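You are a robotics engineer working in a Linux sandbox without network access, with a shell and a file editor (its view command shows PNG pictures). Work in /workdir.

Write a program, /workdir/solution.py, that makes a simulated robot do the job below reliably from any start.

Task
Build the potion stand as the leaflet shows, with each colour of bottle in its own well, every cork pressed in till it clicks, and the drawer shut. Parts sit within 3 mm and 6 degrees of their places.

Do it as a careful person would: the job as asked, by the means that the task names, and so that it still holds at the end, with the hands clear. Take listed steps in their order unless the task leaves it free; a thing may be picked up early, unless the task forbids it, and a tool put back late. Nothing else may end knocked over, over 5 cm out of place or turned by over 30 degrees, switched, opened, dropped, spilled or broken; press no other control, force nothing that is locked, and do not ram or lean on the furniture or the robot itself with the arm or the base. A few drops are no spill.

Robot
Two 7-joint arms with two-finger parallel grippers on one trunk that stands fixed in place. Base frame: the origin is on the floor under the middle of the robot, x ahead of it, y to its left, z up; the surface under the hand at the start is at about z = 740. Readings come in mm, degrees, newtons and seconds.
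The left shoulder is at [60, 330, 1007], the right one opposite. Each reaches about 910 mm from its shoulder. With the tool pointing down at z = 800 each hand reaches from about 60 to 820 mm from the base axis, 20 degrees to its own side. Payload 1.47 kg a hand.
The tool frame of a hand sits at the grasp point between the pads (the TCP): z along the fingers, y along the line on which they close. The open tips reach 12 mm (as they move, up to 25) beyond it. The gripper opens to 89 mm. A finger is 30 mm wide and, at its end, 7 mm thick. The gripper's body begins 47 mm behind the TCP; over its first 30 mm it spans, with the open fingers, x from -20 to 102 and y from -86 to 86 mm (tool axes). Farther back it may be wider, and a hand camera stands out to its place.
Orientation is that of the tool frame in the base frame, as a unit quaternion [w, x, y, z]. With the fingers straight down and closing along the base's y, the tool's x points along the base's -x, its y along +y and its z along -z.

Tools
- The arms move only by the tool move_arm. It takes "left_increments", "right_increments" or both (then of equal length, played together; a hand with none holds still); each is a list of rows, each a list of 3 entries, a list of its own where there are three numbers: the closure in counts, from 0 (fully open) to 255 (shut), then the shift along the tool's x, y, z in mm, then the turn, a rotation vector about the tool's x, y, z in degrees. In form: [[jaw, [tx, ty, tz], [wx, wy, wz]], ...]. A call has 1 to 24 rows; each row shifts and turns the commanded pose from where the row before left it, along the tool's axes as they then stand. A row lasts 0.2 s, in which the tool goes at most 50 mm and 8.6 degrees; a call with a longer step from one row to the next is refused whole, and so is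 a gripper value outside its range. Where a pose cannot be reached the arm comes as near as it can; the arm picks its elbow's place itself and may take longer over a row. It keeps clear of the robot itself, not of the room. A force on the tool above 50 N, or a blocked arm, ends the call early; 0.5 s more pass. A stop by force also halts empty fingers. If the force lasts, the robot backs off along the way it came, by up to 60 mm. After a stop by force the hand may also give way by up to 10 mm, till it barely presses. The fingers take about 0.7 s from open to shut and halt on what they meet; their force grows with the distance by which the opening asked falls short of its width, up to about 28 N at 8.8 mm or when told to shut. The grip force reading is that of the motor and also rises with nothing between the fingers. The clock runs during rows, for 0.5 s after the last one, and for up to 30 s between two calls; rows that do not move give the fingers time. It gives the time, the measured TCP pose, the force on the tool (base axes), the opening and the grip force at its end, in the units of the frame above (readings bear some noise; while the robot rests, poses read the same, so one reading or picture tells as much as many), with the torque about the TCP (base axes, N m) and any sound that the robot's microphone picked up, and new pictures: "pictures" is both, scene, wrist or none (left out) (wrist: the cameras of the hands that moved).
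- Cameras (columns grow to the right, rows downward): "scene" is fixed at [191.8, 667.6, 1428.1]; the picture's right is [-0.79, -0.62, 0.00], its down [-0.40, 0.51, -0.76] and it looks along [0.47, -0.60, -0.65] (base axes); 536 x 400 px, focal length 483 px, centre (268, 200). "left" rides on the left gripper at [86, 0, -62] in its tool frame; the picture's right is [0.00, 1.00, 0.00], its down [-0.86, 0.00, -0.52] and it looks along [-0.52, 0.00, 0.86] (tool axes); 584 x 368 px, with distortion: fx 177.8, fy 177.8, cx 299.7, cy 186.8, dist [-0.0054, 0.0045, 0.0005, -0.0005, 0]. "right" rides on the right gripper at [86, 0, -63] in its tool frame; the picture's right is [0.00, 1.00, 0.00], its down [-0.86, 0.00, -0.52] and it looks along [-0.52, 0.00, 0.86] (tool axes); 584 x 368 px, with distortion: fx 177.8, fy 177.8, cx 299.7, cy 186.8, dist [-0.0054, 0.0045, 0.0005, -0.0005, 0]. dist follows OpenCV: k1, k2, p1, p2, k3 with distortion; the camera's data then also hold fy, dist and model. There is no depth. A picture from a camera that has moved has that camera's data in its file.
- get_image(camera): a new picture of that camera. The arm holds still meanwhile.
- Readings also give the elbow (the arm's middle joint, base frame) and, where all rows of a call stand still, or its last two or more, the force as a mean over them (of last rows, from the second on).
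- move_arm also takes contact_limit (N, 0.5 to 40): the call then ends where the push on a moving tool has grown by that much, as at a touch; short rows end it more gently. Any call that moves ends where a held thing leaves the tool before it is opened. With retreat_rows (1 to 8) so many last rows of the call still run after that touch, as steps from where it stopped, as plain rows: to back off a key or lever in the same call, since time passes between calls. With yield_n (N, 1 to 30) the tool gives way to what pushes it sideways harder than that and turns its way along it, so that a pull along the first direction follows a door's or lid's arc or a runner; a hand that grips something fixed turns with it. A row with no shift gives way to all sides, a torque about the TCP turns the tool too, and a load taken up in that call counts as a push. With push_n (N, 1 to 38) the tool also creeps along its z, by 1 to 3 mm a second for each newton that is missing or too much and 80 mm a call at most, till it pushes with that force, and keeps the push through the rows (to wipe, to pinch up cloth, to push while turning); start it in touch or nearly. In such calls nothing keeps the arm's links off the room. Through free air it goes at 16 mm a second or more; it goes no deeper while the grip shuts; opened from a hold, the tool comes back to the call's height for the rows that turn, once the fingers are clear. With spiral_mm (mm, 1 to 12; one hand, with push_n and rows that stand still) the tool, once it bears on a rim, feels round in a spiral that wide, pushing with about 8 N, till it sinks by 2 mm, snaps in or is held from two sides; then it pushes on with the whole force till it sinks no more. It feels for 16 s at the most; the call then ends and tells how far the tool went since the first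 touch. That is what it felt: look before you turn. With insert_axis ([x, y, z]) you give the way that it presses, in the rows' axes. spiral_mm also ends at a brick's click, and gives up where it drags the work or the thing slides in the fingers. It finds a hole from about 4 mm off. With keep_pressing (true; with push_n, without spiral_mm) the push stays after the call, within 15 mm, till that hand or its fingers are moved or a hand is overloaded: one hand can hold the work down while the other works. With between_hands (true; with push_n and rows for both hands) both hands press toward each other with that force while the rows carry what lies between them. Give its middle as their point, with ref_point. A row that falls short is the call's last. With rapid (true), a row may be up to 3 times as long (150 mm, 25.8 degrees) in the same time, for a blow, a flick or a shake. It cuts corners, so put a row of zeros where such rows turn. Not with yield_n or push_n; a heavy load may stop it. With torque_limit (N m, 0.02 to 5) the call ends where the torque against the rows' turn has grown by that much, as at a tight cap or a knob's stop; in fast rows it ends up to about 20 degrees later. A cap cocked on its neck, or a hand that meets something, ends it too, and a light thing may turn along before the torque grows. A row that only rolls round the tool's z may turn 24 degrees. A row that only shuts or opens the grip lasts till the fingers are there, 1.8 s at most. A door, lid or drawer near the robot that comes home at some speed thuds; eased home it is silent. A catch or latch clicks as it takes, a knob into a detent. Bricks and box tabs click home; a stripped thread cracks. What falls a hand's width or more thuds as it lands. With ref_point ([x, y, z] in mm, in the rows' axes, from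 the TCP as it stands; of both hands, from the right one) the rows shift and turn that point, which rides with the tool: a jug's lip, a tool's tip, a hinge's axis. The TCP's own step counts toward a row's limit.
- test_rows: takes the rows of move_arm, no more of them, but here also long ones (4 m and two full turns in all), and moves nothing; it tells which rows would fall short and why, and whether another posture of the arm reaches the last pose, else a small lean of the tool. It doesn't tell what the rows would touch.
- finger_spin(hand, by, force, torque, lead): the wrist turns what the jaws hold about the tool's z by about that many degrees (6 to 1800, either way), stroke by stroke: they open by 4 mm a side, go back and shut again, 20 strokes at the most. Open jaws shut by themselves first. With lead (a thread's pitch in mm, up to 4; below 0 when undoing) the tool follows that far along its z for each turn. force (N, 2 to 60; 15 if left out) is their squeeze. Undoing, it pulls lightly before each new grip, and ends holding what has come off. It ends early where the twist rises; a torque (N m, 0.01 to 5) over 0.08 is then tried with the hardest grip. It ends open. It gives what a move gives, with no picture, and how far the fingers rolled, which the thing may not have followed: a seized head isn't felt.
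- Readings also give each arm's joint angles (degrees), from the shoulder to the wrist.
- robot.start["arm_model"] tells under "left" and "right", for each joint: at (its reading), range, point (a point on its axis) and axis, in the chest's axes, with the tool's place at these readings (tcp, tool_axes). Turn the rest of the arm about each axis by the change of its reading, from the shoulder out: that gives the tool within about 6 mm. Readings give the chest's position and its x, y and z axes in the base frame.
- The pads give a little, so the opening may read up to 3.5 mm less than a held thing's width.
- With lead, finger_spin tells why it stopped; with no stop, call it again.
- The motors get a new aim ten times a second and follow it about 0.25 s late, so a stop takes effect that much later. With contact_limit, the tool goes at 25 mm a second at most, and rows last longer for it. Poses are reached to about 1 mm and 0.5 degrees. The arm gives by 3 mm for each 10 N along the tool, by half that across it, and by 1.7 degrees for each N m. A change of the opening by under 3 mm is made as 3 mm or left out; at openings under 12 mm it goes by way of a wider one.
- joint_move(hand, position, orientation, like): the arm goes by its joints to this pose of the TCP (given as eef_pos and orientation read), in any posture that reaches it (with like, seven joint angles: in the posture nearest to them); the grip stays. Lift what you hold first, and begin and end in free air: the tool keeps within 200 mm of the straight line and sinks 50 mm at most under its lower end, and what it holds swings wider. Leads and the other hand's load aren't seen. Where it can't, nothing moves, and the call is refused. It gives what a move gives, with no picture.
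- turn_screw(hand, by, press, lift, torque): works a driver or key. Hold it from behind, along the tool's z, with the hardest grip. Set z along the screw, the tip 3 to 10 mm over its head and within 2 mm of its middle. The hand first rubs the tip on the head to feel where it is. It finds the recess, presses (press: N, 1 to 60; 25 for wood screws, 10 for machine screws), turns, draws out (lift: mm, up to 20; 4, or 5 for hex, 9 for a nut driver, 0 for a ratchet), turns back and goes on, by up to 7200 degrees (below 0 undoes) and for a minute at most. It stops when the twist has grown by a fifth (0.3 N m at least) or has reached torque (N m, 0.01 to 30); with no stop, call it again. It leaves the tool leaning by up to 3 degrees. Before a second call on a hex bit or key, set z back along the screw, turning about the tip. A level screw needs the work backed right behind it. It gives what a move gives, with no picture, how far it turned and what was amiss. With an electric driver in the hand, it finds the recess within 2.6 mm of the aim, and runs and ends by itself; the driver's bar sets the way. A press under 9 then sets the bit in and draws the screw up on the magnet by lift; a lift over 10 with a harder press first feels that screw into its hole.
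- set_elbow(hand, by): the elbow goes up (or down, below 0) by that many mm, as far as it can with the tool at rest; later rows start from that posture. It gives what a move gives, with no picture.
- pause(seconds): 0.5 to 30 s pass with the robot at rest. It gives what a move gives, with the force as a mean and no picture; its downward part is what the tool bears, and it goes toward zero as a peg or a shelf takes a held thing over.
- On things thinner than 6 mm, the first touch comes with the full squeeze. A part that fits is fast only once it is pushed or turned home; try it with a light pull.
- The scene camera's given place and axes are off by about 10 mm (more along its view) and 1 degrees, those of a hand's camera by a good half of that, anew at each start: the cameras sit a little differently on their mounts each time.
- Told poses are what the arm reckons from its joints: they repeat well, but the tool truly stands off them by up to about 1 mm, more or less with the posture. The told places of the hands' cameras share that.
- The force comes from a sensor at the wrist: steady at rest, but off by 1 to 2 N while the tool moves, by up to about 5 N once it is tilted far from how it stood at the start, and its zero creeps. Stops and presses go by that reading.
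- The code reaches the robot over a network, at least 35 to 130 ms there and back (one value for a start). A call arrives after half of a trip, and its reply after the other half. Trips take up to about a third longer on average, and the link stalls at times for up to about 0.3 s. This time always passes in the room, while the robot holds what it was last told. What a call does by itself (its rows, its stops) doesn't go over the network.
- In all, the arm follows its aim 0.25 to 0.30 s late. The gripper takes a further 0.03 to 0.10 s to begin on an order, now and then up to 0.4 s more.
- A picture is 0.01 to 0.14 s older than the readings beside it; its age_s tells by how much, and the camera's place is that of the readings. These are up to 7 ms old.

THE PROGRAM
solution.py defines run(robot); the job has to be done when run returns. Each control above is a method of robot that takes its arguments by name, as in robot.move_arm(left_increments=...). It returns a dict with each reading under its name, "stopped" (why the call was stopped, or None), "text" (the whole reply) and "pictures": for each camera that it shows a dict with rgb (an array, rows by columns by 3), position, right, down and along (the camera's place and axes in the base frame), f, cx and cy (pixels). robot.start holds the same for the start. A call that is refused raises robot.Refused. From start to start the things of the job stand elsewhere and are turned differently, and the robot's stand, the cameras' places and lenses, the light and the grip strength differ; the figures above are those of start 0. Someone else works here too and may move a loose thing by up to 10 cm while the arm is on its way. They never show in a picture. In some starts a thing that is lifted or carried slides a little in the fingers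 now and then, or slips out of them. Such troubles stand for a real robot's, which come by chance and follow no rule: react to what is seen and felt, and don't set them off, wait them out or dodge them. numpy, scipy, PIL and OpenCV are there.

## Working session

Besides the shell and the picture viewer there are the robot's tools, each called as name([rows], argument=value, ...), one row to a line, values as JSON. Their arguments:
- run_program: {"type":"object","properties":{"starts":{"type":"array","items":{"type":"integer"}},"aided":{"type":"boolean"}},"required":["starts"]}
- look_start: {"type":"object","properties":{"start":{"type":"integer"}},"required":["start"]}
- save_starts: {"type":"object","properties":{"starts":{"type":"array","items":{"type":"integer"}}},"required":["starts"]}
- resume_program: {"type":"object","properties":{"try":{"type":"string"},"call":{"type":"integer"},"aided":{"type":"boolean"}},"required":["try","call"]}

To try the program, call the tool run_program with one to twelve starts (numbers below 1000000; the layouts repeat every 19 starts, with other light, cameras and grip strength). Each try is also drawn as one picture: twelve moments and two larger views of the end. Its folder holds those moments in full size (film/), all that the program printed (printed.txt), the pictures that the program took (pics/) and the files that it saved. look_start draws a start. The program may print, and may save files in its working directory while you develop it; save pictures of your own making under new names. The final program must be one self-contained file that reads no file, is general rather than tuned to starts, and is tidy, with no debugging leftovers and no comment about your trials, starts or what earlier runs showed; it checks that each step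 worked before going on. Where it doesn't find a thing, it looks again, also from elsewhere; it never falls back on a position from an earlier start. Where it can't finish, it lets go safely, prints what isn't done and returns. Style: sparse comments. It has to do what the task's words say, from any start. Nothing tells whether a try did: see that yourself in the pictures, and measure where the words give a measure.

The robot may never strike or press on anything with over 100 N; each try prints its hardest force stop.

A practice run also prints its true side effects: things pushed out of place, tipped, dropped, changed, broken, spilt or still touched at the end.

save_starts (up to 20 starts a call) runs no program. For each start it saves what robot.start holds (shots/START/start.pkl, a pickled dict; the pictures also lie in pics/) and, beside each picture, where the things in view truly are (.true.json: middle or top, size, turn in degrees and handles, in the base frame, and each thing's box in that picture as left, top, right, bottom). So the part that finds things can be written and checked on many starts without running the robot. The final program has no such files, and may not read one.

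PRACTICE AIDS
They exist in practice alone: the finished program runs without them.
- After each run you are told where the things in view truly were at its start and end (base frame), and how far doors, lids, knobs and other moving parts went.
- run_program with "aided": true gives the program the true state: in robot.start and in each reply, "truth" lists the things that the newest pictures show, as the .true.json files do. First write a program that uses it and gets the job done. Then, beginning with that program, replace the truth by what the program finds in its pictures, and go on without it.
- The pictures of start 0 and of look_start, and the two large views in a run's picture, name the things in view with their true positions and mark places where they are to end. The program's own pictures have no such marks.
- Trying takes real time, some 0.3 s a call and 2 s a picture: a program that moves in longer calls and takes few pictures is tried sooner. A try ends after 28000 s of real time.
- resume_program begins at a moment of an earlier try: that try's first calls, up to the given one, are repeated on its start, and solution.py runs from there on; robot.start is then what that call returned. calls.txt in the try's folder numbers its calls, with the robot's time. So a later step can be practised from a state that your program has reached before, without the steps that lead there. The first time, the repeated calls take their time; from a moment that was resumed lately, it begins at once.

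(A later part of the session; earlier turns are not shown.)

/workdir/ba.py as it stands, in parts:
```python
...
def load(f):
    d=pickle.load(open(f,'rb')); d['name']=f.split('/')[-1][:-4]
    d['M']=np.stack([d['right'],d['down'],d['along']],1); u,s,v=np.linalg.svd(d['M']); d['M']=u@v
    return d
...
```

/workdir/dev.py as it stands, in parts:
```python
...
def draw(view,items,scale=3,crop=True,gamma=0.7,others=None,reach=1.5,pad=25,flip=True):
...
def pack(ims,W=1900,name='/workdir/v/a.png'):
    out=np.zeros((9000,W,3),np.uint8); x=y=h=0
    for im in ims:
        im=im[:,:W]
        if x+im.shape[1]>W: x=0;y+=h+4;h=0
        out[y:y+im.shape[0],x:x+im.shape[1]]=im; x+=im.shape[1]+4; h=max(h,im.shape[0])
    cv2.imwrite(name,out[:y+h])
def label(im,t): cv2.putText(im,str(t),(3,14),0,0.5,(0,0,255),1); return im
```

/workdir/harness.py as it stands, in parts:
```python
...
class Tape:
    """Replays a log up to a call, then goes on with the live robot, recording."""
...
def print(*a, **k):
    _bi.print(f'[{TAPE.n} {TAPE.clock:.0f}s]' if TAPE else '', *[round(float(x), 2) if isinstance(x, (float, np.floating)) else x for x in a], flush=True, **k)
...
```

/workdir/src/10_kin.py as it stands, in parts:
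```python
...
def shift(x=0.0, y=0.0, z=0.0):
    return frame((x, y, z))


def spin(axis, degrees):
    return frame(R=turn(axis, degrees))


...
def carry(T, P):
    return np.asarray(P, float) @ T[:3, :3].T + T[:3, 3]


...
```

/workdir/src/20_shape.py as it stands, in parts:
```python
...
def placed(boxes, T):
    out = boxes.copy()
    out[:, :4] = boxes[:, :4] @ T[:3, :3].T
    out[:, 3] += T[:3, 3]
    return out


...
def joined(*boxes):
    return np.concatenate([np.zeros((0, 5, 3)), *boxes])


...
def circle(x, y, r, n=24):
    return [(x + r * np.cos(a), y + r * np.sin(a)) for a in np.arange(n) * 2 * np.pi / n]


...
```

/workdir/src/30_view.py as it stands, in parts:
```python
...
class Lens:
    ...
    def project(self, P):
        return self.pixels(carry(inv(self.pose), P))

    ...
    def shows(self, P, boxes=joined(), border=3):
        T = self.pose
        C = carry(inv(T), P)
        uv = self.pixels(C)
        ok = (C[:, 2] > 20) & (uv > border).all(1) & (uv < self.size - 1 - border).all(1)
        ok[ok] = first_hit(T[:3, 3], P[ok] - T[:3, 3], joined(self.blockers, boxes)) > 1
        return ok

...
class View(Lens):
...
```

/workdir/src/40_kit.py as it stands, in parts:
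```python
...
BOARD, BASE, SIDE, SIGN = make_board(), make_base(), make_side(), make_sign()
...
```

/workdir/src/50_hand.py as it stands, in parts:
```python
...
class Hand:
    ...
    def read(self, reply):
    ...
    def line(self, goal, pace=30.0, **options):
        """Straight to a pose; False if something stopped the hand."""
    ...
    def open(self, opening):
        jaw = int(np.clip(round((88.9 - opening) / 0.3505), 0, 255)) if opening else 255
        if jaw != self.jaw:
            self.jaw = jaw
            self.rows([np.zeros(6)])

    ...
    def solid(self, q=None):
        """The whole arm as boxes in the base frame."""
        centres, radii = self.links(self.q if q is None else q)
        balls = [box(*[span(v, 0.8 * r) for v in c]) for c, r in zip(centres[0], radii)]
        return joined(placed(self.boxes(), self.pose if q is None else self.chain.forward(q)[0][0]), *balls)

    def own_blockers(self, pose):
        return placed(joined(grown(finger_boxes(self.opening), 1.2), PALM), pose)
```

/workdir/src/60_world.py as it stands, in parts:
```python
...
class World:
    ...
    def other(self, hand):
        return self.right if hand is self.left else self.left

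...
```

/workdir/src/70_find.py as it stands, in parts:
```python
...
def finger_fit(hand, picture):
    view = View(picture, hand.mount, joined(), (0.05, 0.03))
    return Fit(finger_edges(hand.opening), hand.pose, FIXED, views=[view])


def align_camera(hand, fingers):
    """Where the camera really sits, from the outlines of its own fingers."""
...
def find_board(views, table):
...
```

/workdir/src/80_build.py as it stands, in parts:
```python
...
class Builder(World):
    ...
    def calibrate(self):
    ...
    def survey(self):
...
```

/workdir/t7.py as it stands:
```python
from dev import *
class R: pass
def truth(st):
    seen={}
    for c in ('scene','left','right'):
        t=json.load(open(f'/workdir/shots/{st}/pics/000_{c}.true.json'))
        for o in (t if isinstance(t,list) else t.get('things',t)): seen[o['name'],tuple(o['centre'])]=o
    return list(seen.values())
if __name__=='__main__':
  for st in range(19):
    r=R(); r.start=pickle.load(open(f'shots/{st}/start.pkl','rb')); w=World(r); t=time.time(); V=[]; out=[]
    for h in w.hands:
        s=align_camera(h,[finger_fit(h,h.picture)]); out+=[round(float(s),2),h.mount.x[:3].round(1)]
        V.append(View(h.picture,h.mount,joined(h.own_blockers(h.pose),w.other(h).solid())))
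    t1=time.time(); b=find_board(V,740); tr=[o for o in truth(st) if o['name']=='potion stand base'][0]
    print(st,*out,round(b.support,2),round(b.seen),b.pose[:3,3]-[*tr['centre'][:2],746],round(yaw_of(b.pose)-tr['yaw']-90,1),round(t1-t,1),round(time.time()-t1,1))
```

run_program(starts=[0,5,7,13])

```text
start 0: the program ran to its end; ended at 46 s after 28 calls; force stops 0; side effects: none; picture: runs/008_start0/film.png
truly, at the start (base frame, mm): potion stand base middle [675.0, 23.0, 757.0], turned -87.0 degrees; stepped side middle [698.0, 159.0, 830.0], turned 3.0 degrees; stepped side middle [711.0, -110.0, 830.0], turned 3.0 degrees; three-well shelf middle [542.0, -244.0, 760.0], turned -87.0 degrees; two-well shelf middle [617.0, -240.0, 760.0], turned -87.0 degrees; potions sign middle [767.0, -228.0, 766.0], turned -87.0 degrees; herb drawer middle [520.0, -57.0, 762.0], turned 59.0 degrees; potion bottle middle [580.0, 221.0, 769.0], turned 6.0 degrees; potion bottle middle [767.0, 275.0, 769.0], turned -134.0 degrees; potion bottle middle [639.0, 240.0, 769.0], turned -83.0 degrees; potion bottle middle [428.0, 313.0, 751.0], turned 98.0 degrees; potion bottle middle [500.0, 190.0, 769.0], turned 74.0 degrees; cork middle [738.0, 208.0, 753.0], turned 105.0 degrees; cork middle [611.0, 397.0, 747.0], turned 108.0 degrees; cork middle [700.0, 394.0, 748.0], turned 38.0 degrees; cork middle [467.0, 356.0, 753.0], turned -101.0 degrees
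truly, at the end (base frame, mm): potion stand base middle [675.0, 23.0, 757.0], turned -87.0 degrees; stepped side middle [698.0, 159.0, 830.0], turned 3.0 degrees; stepped side middle [711.0, -110.0, 830.0], turned 3.0 degrees; three-well shelf middle [542.0, -244.0, 760.0], turned -87.0 degrees; two-well shelf middle [617.0, -240.0, 760.0], turned -87.0 degrees; potions sign middle [767.0, -228.0, 766.0], turned -87.0 degrees; herb drawer middle [520.0, -57.0, 762.0], turned 59.0 degrees; potion bottle middle [580.0, 221.0, 769.0], turned 6.0 degrees; potion bottle middle [767.0, 275.0, 769.0], turned -134.0 degrees; potion bottle middle [639.0, 240.0, 769.0], turned -83.0 degrees; potion bottle middle [428.0, 313.0, 751.0], turned 98.0 degrees; potion bottle middle [500.0, 190.0, 769.0], turned 74.0 degrees; cork middle [738.0, 208.0, 753.0], turned 105.0 degrees; cork middle [611.0, 397.0, 747.0], turned 108.0 degrees; cork middle [700.0, 394.0, 748.0], turned 38.0 degrees; cork middle [467.0, 356.0, 753.0], turned -101.0 degrees
[5 4s] align 0.74 [  4.41   4.37 -13.85   0.16   0.6   -0.25]
[10 9s] align 0.75 [ 2.91 -6.89  1.67  0.05 -0.24 -0.45]
[10 9s] board 0.81 906.4
[19 29s] no clear way for the left hand
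[26 43s] no clear way for the right hand
[28 46s] board [-0.3  -0.57 -0.1   0.03 -0.05 -0.13] 0.83 2083.08
[28 46s] base [-0.09 -0.61 -0.06 -0.01  0.17 -0.2 ] 0.89 450.12
[28 46s] left side [-0.18 -0.64  0.03 -0.01  0.02  0.01] 0.74 85.73
[28 46s] right side [-0.29 -0.37 -0.45 -0.13  0.18  0.04] 0.69 283.74
[28 46s] three-well shelf [-0.49  0.17 -0.03 -0.04 -0.25 -0.11] 0.8 750.76
[28 46s] two-well shelf [-0.74 -0.03  0.02 -0.05 -0.52 -0.07] 0.78 577.93
[28 46s] sign [-0.68 -0.5   0.09 -0.01  0.09 -0.11] 0.68 159.95
[28 46s] [array([  5.04,   4.65, -13.83,   0.27,   0.34,  -0.22]), array([ 2.57, -7.28,  1.92, -0.21, -0.09, -0.52])]
[28 46s] real time 42.0 cpu 8.12

start 5: the program ran to its end; ended at 71 s after 35 calls; force stops 0; side effects: none; picture: runs/008_start5/film.png
truly, at the start (base frame, mm): potion stand base middle [529.0, 72.0, 757.0], turned -91.0 degrees; stepped side middle [561.0, 207.0, 830.0], turned -1.0 degrees; stepped side middle [556.0, -63.0, 830.0], turned -1.0 degrees; three-well shelf middle [378.0, -185.0, 760.0], turned -91.0 degrees; two-well shelf middle [453.0, -186.0, 760.0], turned -91.0 degrees; potions sign middle [603.0, -184.0, 766.0], turned -91.0 degrees; herb drawer middle [520.0, -143.0, 762.0], turned -95.0 degrees; potion bottle middle [453.0, 195.0, 769.0], turned -25.0 degrees; potion bottle middle [414.0, 283.0, 769.0], turned -132.0 degrees; potion bottle middle [542.0, 335.0, 769.0], turned 174.0 degrees; potion bottle middle [567.0, 389.0, 769.0], turned -99.0 degrees; potion bottle middle [376.0, 427.0, 769.0], turned -162.0 degrees; cork middle [338.0, 257.0, 753.0], turned 35.0 degrees; cork middle [497.0, 249.0, 753.0], turned -14.0 degrees; cork middle [638.0, 390.0, 754.0], turned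 -85.0 degrees; cork middle [578.0, 442.0, 750.0], turned 69.0 degrees
truly, at the end (base frame, mm): potion stand base middle [529.0, 72.0, 757.0], turned -91.0 degrees; stepped side middle [561.0, 207.0, 830.0], turned -1.0 degrees; stepped side middle [556.0, -63.0, 830.0], turned -1.0 degrees; three-well shelf middle [378.0, -185.0, 760.0], turned -91.0 degrees; two-well shelf middle [453.0, -186.0, 760.0], turned -91.0 degrees; potions sign middle [603.0, -184.0, 766.0], turned -91.0 degrees; herb drawer middle [520.0, -143.0, 762.0], turned -95.0 degrees; potion bottle middle [453.0, 195.0, 769.0], turned -25.0 degrees; potion bottle middle [414.0, 283.0, 769.0], turned -132.0 degrees; potion bottle middle [542.0, 335.0, 769.0], turned 174.0 degrees; potion bottle middle [567.0, 389.0, 769.0], turned -99.0 degrees; potion bottle middle [376.0, 427.0, 769.0], turned -162.0 degrees; cork middle [338.0, 257.0, 753.0], turned 35.0 degrees; cork middle [497.0, 249.0, 753.0], turned -14.0 degrees; cork middle [638.0, 390.0, 754.0], turned -85.0 degrees; cork middle [578.0, 442.0, 750.0], turned 69.0 degrees
[5 4s] align 0.79 [-0.24  6.08 -0.68 -0.08  0.05  0.4 ]
[10 9s] align 0.72 [-1.2  -0.73 -2.61  0.37  0.07 -0.3 ]
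[10 9s] board 0.82 1185.52
[35 71s] board [ 0.22  0.72 -0.17  0.01 -0.05  0.19] 0.86 2930.01
[35 71s] base [ 0.36  0.63 -0.05  0.03  0.19  0.19] 0.89 804.68
[35 71s] left side [-0.34  0.77 -0.2  -0.03  0.09  0.34] 0.79 303.9
[35 71s] right side [ 0.65  0.84 -0.31 -0.15  0.03  0.18] 0.72 485.86
[35 71s] three-well shelf [ 1.9   0.47 -0.18 -0.08 -0.24  0.27] 0.81 746.85
[35 71s] two-well shelf [ 1.39  0.71 -0.03 -0.12 -0.23  0.19] 0.82 820.15
[35 71s] sign [ 1.4   1.12 -0.16 -0.1   0.03  0.32] 0.72 250.98
[35 71s] [array([-0.33,  5.88, -0.61, -0.21,  0.08,  0.35]), array([-1.42, -1.16, -2.42,  0.13,  0.15, -0.34])]
[35 71s] real time 56.46 cpu 8.67

start 7: the program ran to its end; ended at 48 s after 29 calls; force stops 0; side effects: none; picture: runs/008_start7/film.png
truly, at the start (base frame, mm): potion stand base middle [664.0, -57.0, 757.0], turned -91.0 degrees; stepped side middle [697.0, 77.0, 830.0], turned -1.0 degrees; stepped side middle [690.0, -193.0, 830.0], turned -1.0 degrees; three-well shelf middle [512.0, -313.0, 760.0], turned -91.0 degrees; two-well shelf middle [587.0, -315.0, 760.0], turned -91.0 degrees; potions sign middle [737.0, -314.0, 766.0], turned -91.0 degrees; herb drawer middle [662.0, -312.0, 762.0], turned -91.0 degrees; potion bottle middle [622.0, 156.0, 769.0], turned 142.0 degrees; potion bottle middle [793.0, 270.0, 769.0], turned -11.0 degrees; potion bottle middle [526.0, 128.0, 769.0], turned -114.0 degrees; potion bottle middle [519.0, 332.0, 751.0], turned -4.0 degrees; potion bottle middle [734.0, 278.0, 769.0], turned -57.0 degrees; cork middle [433.0, 231.0, 747.0], turned 154.0 degrees; cork middle [753.0, 43.0, 753.0], turned -28.0 degrees; cork middle [606.0, 79.0, 753.0], turned -146.0 degrees; cork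 middle [742.0, 141.0, 753.0], turned -2.0 degrees
truly, at the end (base frame, mm): potion stand base middle [664.0, -57.0, 757.0], turned -91.0 degrees; stepped side middle [697.0, 77.0, 830.0], turned -1.0 degrees; stepped side middle [690.0, -193.0, 830.0], turned -1.0 degrees; three-well shelf middle [512.0, -313.0, 760.0], turned -91.0 degrees; two-well shelf middle [587.0, -315.0, 760.0], turned -91.0 degrees; potions sign middle [737.0, -314.0, 766.0], turned -91.0 degrees; herb drawer middle [662.0, -312.0, 762.0], turned -91.0 degrees; potion bottle middle [622.0, 156.0, 769.0], turned 142.0 degrees; potion bottle middle [793.0, 270.0, 769.0], turned -11.0 degrees; potion bottle middle [526.0, 128.0, 769.0], turned -114.0 degrees; potion bottle middle [519.0, 332.0, 751.0], turned -4.0 degrees; potion bottle middle [734.0, 278.0, 769.0], turned -57.0 degrees; cork middle [433.0, 231.0, 747.0], turned 154.0 degrees; cork middle [753.0, 43.0, 753.0], turned -28.0 degrees; cork middle [606.0, 79.0, 753.0], turned -146.0 degrees; cork middle [742.0, 141.0, 753.0], turned -2.0 degrees
[5 4s] align 0.73 [ 2.88 -4.27  5.28  0.43 -0.03  0.41]
[10 9s] align 0.79 [-0.56  4.02 -5.94  0.01  0.02 -0.35]
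[10 9s] board 0.85 799.02
[19 29s] no clear way for the left hand
[27 45s] no clear way for the right hand
[29 48s] board [-0.01  0.1  -0.41 -0.   -0.06 -0.09] 0.86 2272.65
[29 48s] base [ 0.08  0.06 -0.24  0.01  0.12 -0.08] 0.91 510.02
[29 48s] left side [ 0.21  0.08 -0.5   0.02  0.19  0.05] 0.8 259.39
[29 48s] right side [ 0.02  0.18 -0.43  0.    0.07 -0.12] 0.77 203.47
[29 48s] three-well shelf [ 0.19  0.57 -0.47 -0.07 -0.24 -0.05] 0.82 705.58
[29 48s] two-well shelf [-0.15  0.51 -0.31 -0.16 -0.42 -0.02] 0.82 636.48
[29 48s] sign [-0.16  0.16 -0.23  0.02  0.06  0.01] 0.69 198.75
[29 48s] [array([ 2.77, -4.72,  5.57,  0.12,  0.02,  0.37]), array([-0.7 ,  3.38, -5.67, -0.36,  0.09, -0.37])]
[29 48s] real time 44.37 cpu 8.62

start 13: the program ran to its end; ended at 62 s after 34 calls; force stops 0; side effects: none; picture: runs/008_start13/film.png
truly, at the start (base frame, mm): potion stand base middle [490.0, -7.0, 757.0], turned -90.0 degrees; stepped side middle [520.0, 128.0, 830.0], turned 0.0 degrees; stepped side middle [520.0, -142.0, 830.0], turned 0.0 degrees; three-well shelf middle [345.0, -267.0, 760.0], turned -90.0 degrees; two-well shelf middle [420.0, -267.0, 760.0], turned -90.0 degrees; potions sign middle [570.0, -262.0, 766.0], turned -90.0 degrees; herb drawer middle [495.0, -262.0, 762.0], turned -90.0 degrees; potion bottle middle [466.0, 213.0, 769.0], turned -132.0 degrees; potion bottle middle [265.0, 113.0, 752.0], turned 91.0 degrees; potion bottle middle [491.0, 337.0, 769.0], turned -17.0 degrees; potion bottle middle [627.0, 258.0, 769.0], turned -75.0 degrees; potion bottle middle [410.0, 205.0, 769.0], turned 45.0 degrees; cork middle [580.0, 212.0, 753.0], turned 14.0 degrees; cork middle [628.0, 370.0, 748.0], turned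 151.0 degrees; cork middle [260.0, 149.0, 747.0], turned -18.0 degrees; cork middle [366.0, 339.0, 753.0], turned 19.0 degrees
truly, at the end (base frame, mm): potion stand base middle [490.0, -7.0, 757.0], turned -90.0 degrees; stepped side middle [520.0, 128.0, 830.0], turned 0.0 degrees; stepped side middle [520.0, -142.0, 830.0], turned 0.0 degrees; three-well shelf middle [345.0, -267.0, 760.0], turned -90.0 degrees; two-well shelf middle [420.0, -267.0, 760.0], turned -90.0 degrees; potions sign middle [570.0, -262.0, 766.0], turned -90.0 degrees; herb drawer middle [495.0, -262.0, 762.0], turned -90.0 degrees; potion bottle middle [466.0, 213.0, 769.0], turned -132.0 degrees; potion bottle middle [265.0, 113.0, 752.0], turned 91.0 degrees; potion bottle middle [491.0, 337.0, 769.0], turned -17.0 degrees; potion bottle middle [627.0, 258.0, 769.0], turned -75.0 degrees; potion bottle middle [410.0, 205.0, 769.0], turned 45.0 degrees; cork middle [580.0, 212.0, 753.0], turned 14.0 degrees; cork middle [628.0, 370.0, 748.0], turned 151.0 degrees; cork middle [260.0, 149.0, 747.0], turned -18.0 degrees; cork middle [366.0, 339.0, 753.0], turned 19.0 degrees
[5 4s] align 0.8 [-3.91 -4.46 -5.59  0.5   0.23 -0.11]
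[10 9s] align 0.76 [-4.05  7.4   8.72  0.42 -0.51  0.27]
[10 9s] board 0.84 1281.27
[34 62s] board [-0.03  0.38 -0.19  0.02 -0.03  0.1 ] 0.85 3037.11
[34 62s] base [ 0.23  0.39 -0.09  0.03  0.2   0.14] 0.86 862.32
[34 62s] left side [-0.43  0.25 -0.4  -0.05  0.16  0.21] 0.7 382.13
[34 62s] right side [ 0.36  0.51 -0.28 -0.13 -0.05  0.1 ] 0.72 571.05
[34 62s] three-well shelf [ 1.57  0.23 -0.32 -0.14 -0.24  0.23] 0.8 761.03
[34 62s] two-well shelf [ 1.07  0.39 -0.1  -0.14 -0.29  0.21] 0.78 925.24
[34 62s] sign [ 0.81  0.9   0.19 -0.08  0.08  0.21] 0.67 296.89
[34 62s] [array([-3.8 , -4.48, -5.58,  0.49,  0.15, -0.11]), array([-4.56,  6.8 ,  9.08,  0.03, -0.22,  0.25])]
[34 62s] real time 52.26 cpu 9.1
```

```bash
cd /workdir && cat > off.py <<'E'
from dev import *
exec(open('/workdir/harness.py').read())
def views_of(path):
    """Survey views of a recorded run, with the board fitted again."""
    import os
    c=path+'/survey.pkl'
    if os.path.exists(c): return pickle.load(open(c,'rb'))
    b=Builder(Tape(None,path)); b.calibrate(); V=b.survey()
    out=dict(views=V,poses={t.name:t.pose for t in b.things}); pickle.dump(out,open(c,'wb')); return out
E
cat > t9.py <<'E'
from off import *
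ims=[]
for st in(0,5,7,13):
    d=views_of(f'runs/008_start{st}')
    for v in d['views'][:3]+d['views'][-1:]: ims.append(label(draw(v,[],1,False,1),st))
pack(ims,2400)
E
python t9.py >/dev/null
```

```text
(no output)
```

View /workdir/v/a.png

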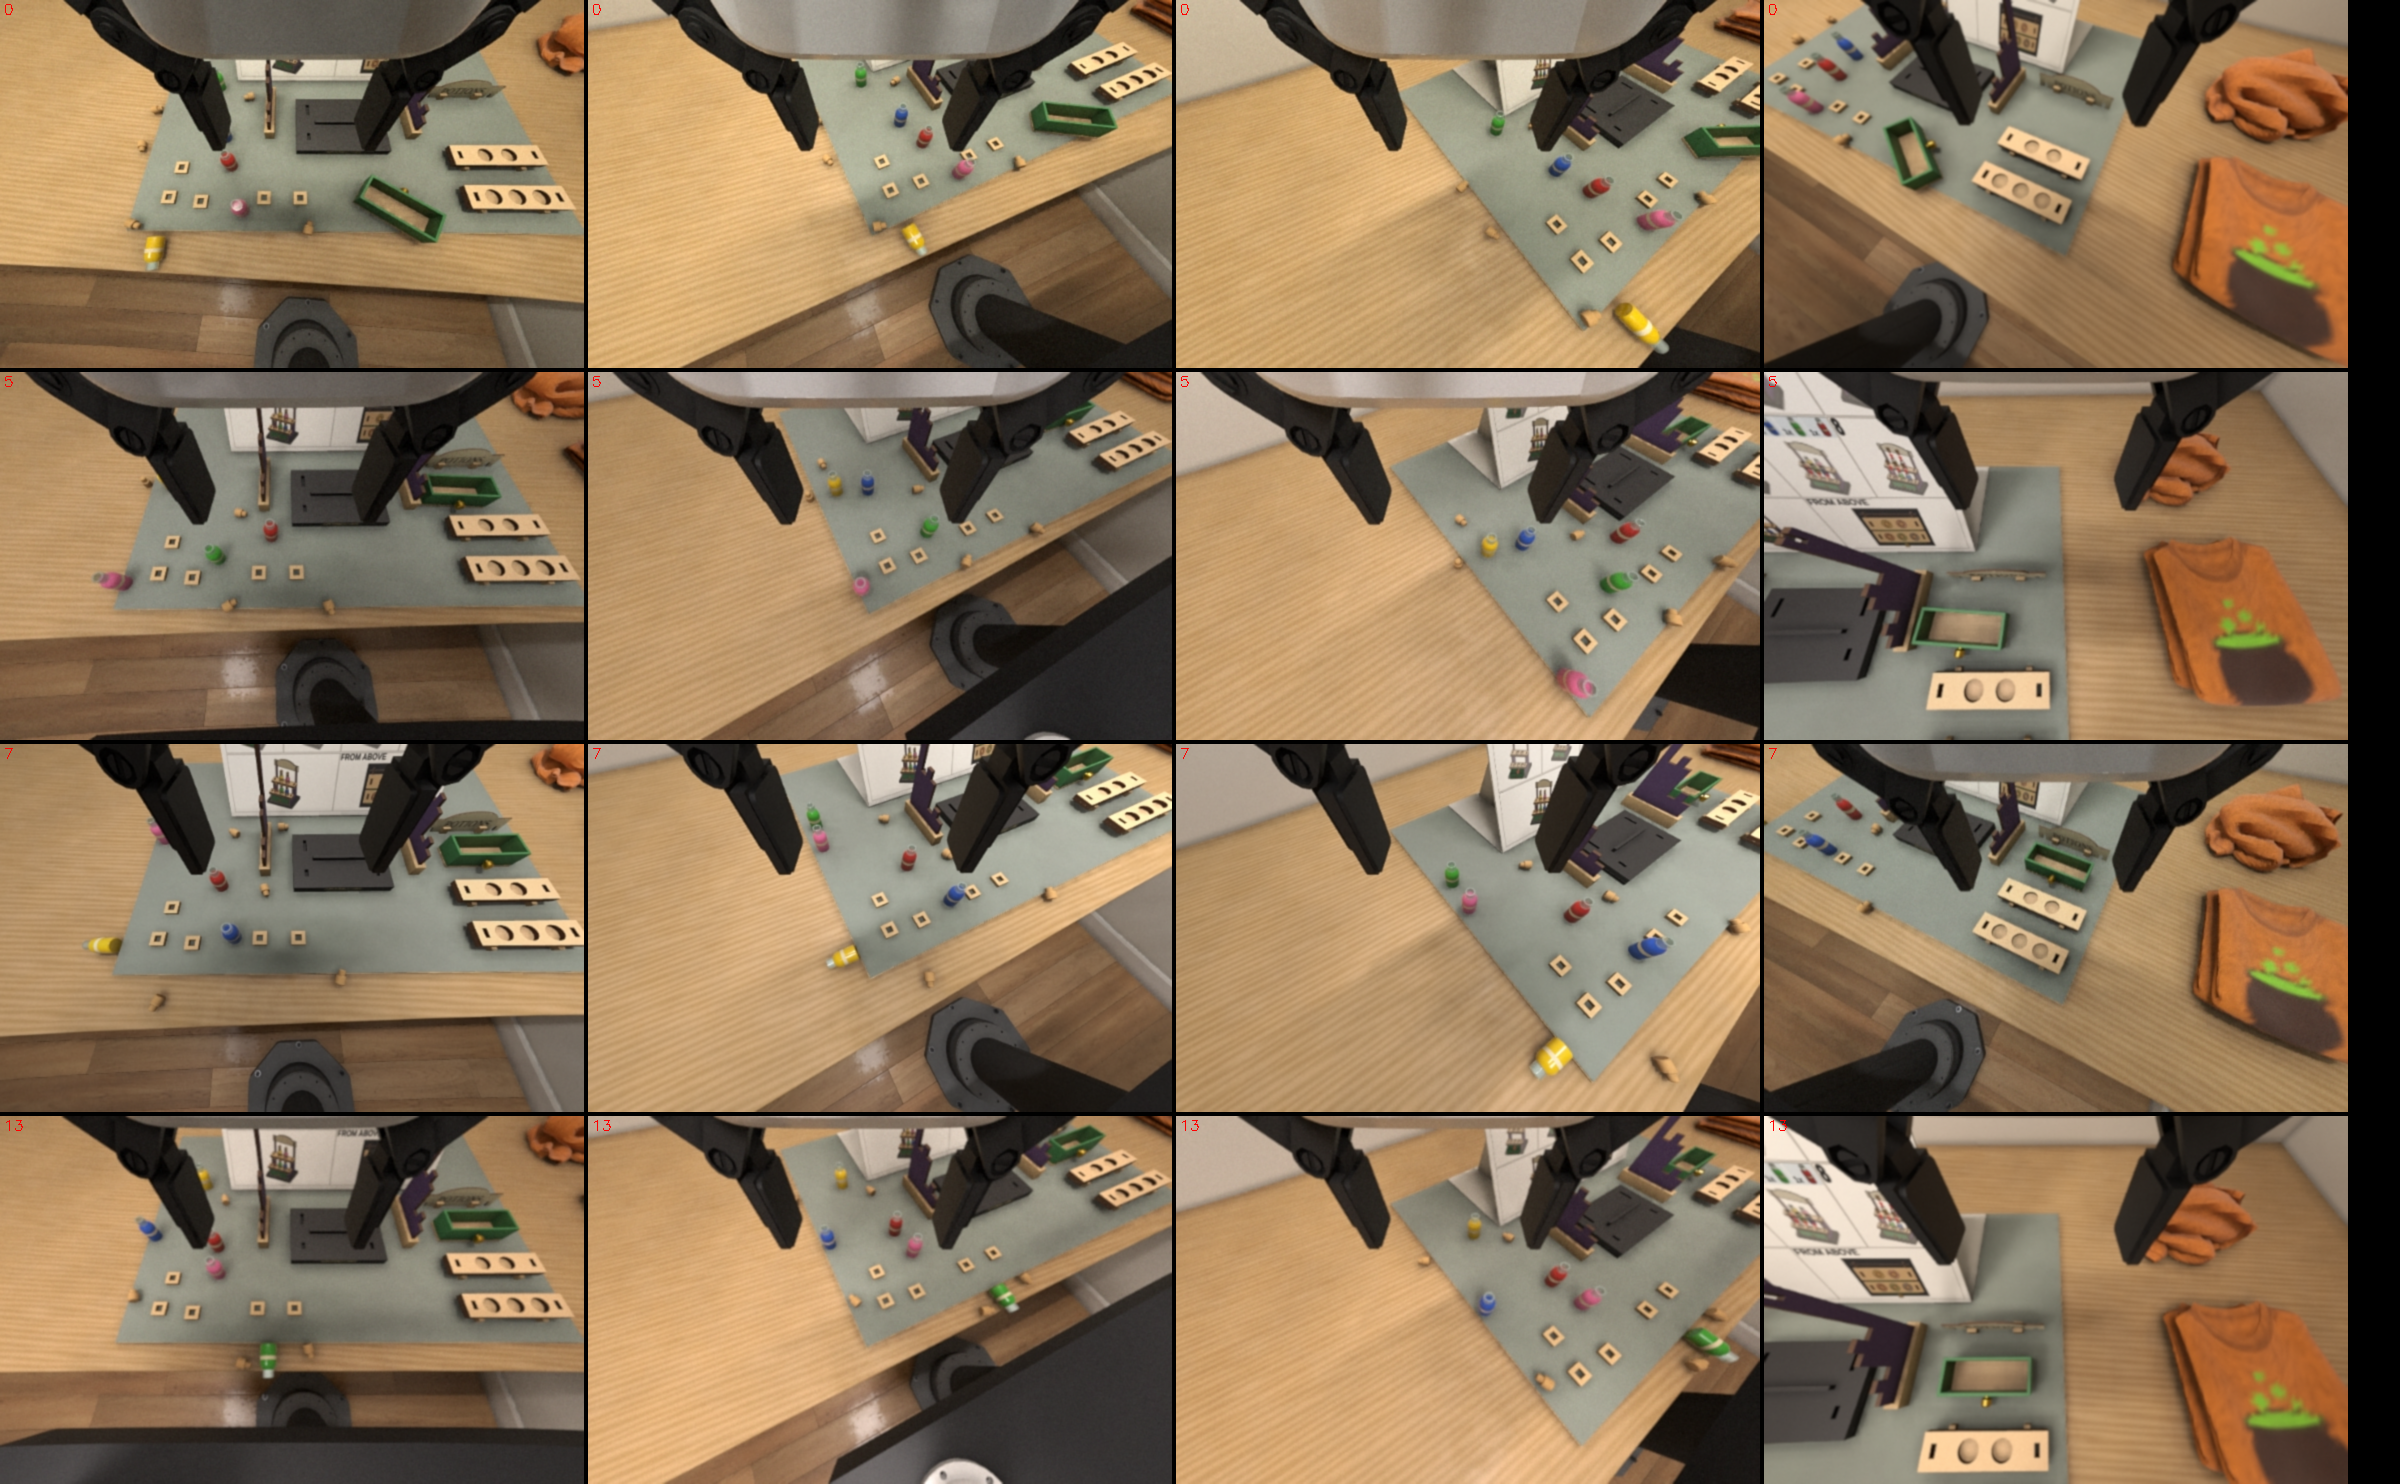

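```bash
cd /workdir && cat > t10.py <<'E'
from t7 import *
out=[]
for st in range(19):
    r=R(); r.start=pickle.load(open(f'shots/{st}/start.pkl','rb')); w=World(r); V=[]
    for h in w.hands:
        align_camera(h,[finger_fit(h,h.picture)]); V.append(View(h.picture,h.mount,joined(h.own_blockers(h.pose),w.other(h).solid())))
    b=find_board(V,740); out.append((V,b.pose,truth(st)))
pickle.dump(out,open('starts.pkl','wb'))
E
python t10.py; cat > t11.py <<'E'
from dev import *
out=pickle.load(open('starts.pkl','rb')); im=np.full((900,1100,3),255,np.uint8); rng=np.random.default_rng(0)
def col(v,P,B):
    ok=v.shows(P,joined(placed(BOARD.boxes,B),*[placed(SIDE.boxes,B@shift(30,y,7.5)) for y in(-135,135)]))
    if ok.mean()<.5: return None
    u=np.rint(v.project(P[ok])).astype(int); return np.median(v.image[u[:,1],u[:,0]],0)
px=lambda a,b:(int(450+a*220),int(450-b*220))
for k in np.arange(-2,2.6,.5): cv2.line(im,px(k,-3),px(k,3),(220,220,220)); cv2.line(im,px(-3,k),px(3,k),(220,220,220)); cv2.putText(im,str(k),px(k,0),0,.4,(0,0,0)); cv2.putText(im,str(k),px(0,k),0,.4,(0,0,0))
for V,B,T in out:
  for v in V:
    m=col(v,carry(B,np.c_[rng.uniform(-190,110,300),rng.uniform(-350,350,300),np.zeros(300)+1]),B); print(m.round(),round(v.faint,1),end=' ')
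    items=[(o['name'],np.array(o['centre'])+rng.uniform(-1,1,(40,3))*(2 if o['name']=='cork' else 5)-[0,0,4*(o['name']!='cork')]) for o in T if o['name'] in('cork','potion bottle')]
    items+=[('wood',carry(B,[0,450,-6]+rng.uniform(-1,1,(40,3))*[50,30,0]))]
    items+=[('dr',carry(shift(*o['centre'])@spin('z',o['yaw']+90),[-14,0,16]+rng.uniform(-1,1,(40,3))*[0,50,0])) for o in T if o['name']=='herb drawer']
    items+=[('side',carry(B,[40,y,50]+rng.uniform(-1,1,(40,3))*[10,0,10])) for y in(-131,131)]+[('sign',carry(B,[78,-255,28]+rng.uniform(-1,1,(40,3))*[0,20,3])),('shelf',carry(B,[-70,-260,19]+rng.uniform(-1,1,(40,3))*[15,50,0]))]
    for n,P in items:
        c=col(v,P,B)
        if c is None: continue
        l=np.log((c+6)/(m+6)); p=px(l[0]-l[1],l[2]-l[1]); cc=tuple(float(x) for x in np.clip(c/m*130,0,255)[::-1])
        if n=='potion bottle': cv2.circle(im,p,4,cc,-1)
        else: cv2.putText(im,{'cork':'c','wood':'w','dr':'D','side':'S','sign':'g','shelf':'h'}[n],(p[0]-3,p[1]+3),0,.35,{'cork':(0,0,255),'wood':(0,0,0)}.get(n,cc))
cv2.imwrite('v/a.png',im)
E
python t11.py
```

```text
[148. 149. 128.] 4.2 [135. 135. 118.] 2.6 [130. 133. 119.] 3.1 [116. 116. 100.] 3.9 [112. 113.  99.] 3.2 [117. 120. 104.] 3.3 [126. 129. 113.] 3.2 [111. 114. 101.] 3.6 [113. 120. 110.] 3.6 [ 90. 101.  98.] 4.2 [127. 128. 115.] 4.1 [136. 135. 123.] 3.0 [103. 103.  89.] 3.7 [116. 119. 104.] 4.0 [142. 143. 131.] 3.2 [140. 144. 129.] 3.5 [113. 115. 102.] 3.6 [113. 111.  96.] 4.2 [109. 114. 103.] 3.8 Traceback (most recent call last):
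  File "/workdir/t11.py", line 11, in <module>
    m=col(v,carry(B,np.c_[rng.uniform(-190,110,300),rng.uniform(-350,350,300),np.zeros(300)+1]),B); print(m.round(),round(v.faint,1),end=' ')
                                                                                                          ^^^^^^^
AttributeError: 'NoneType' object has no attribute 'round'
```

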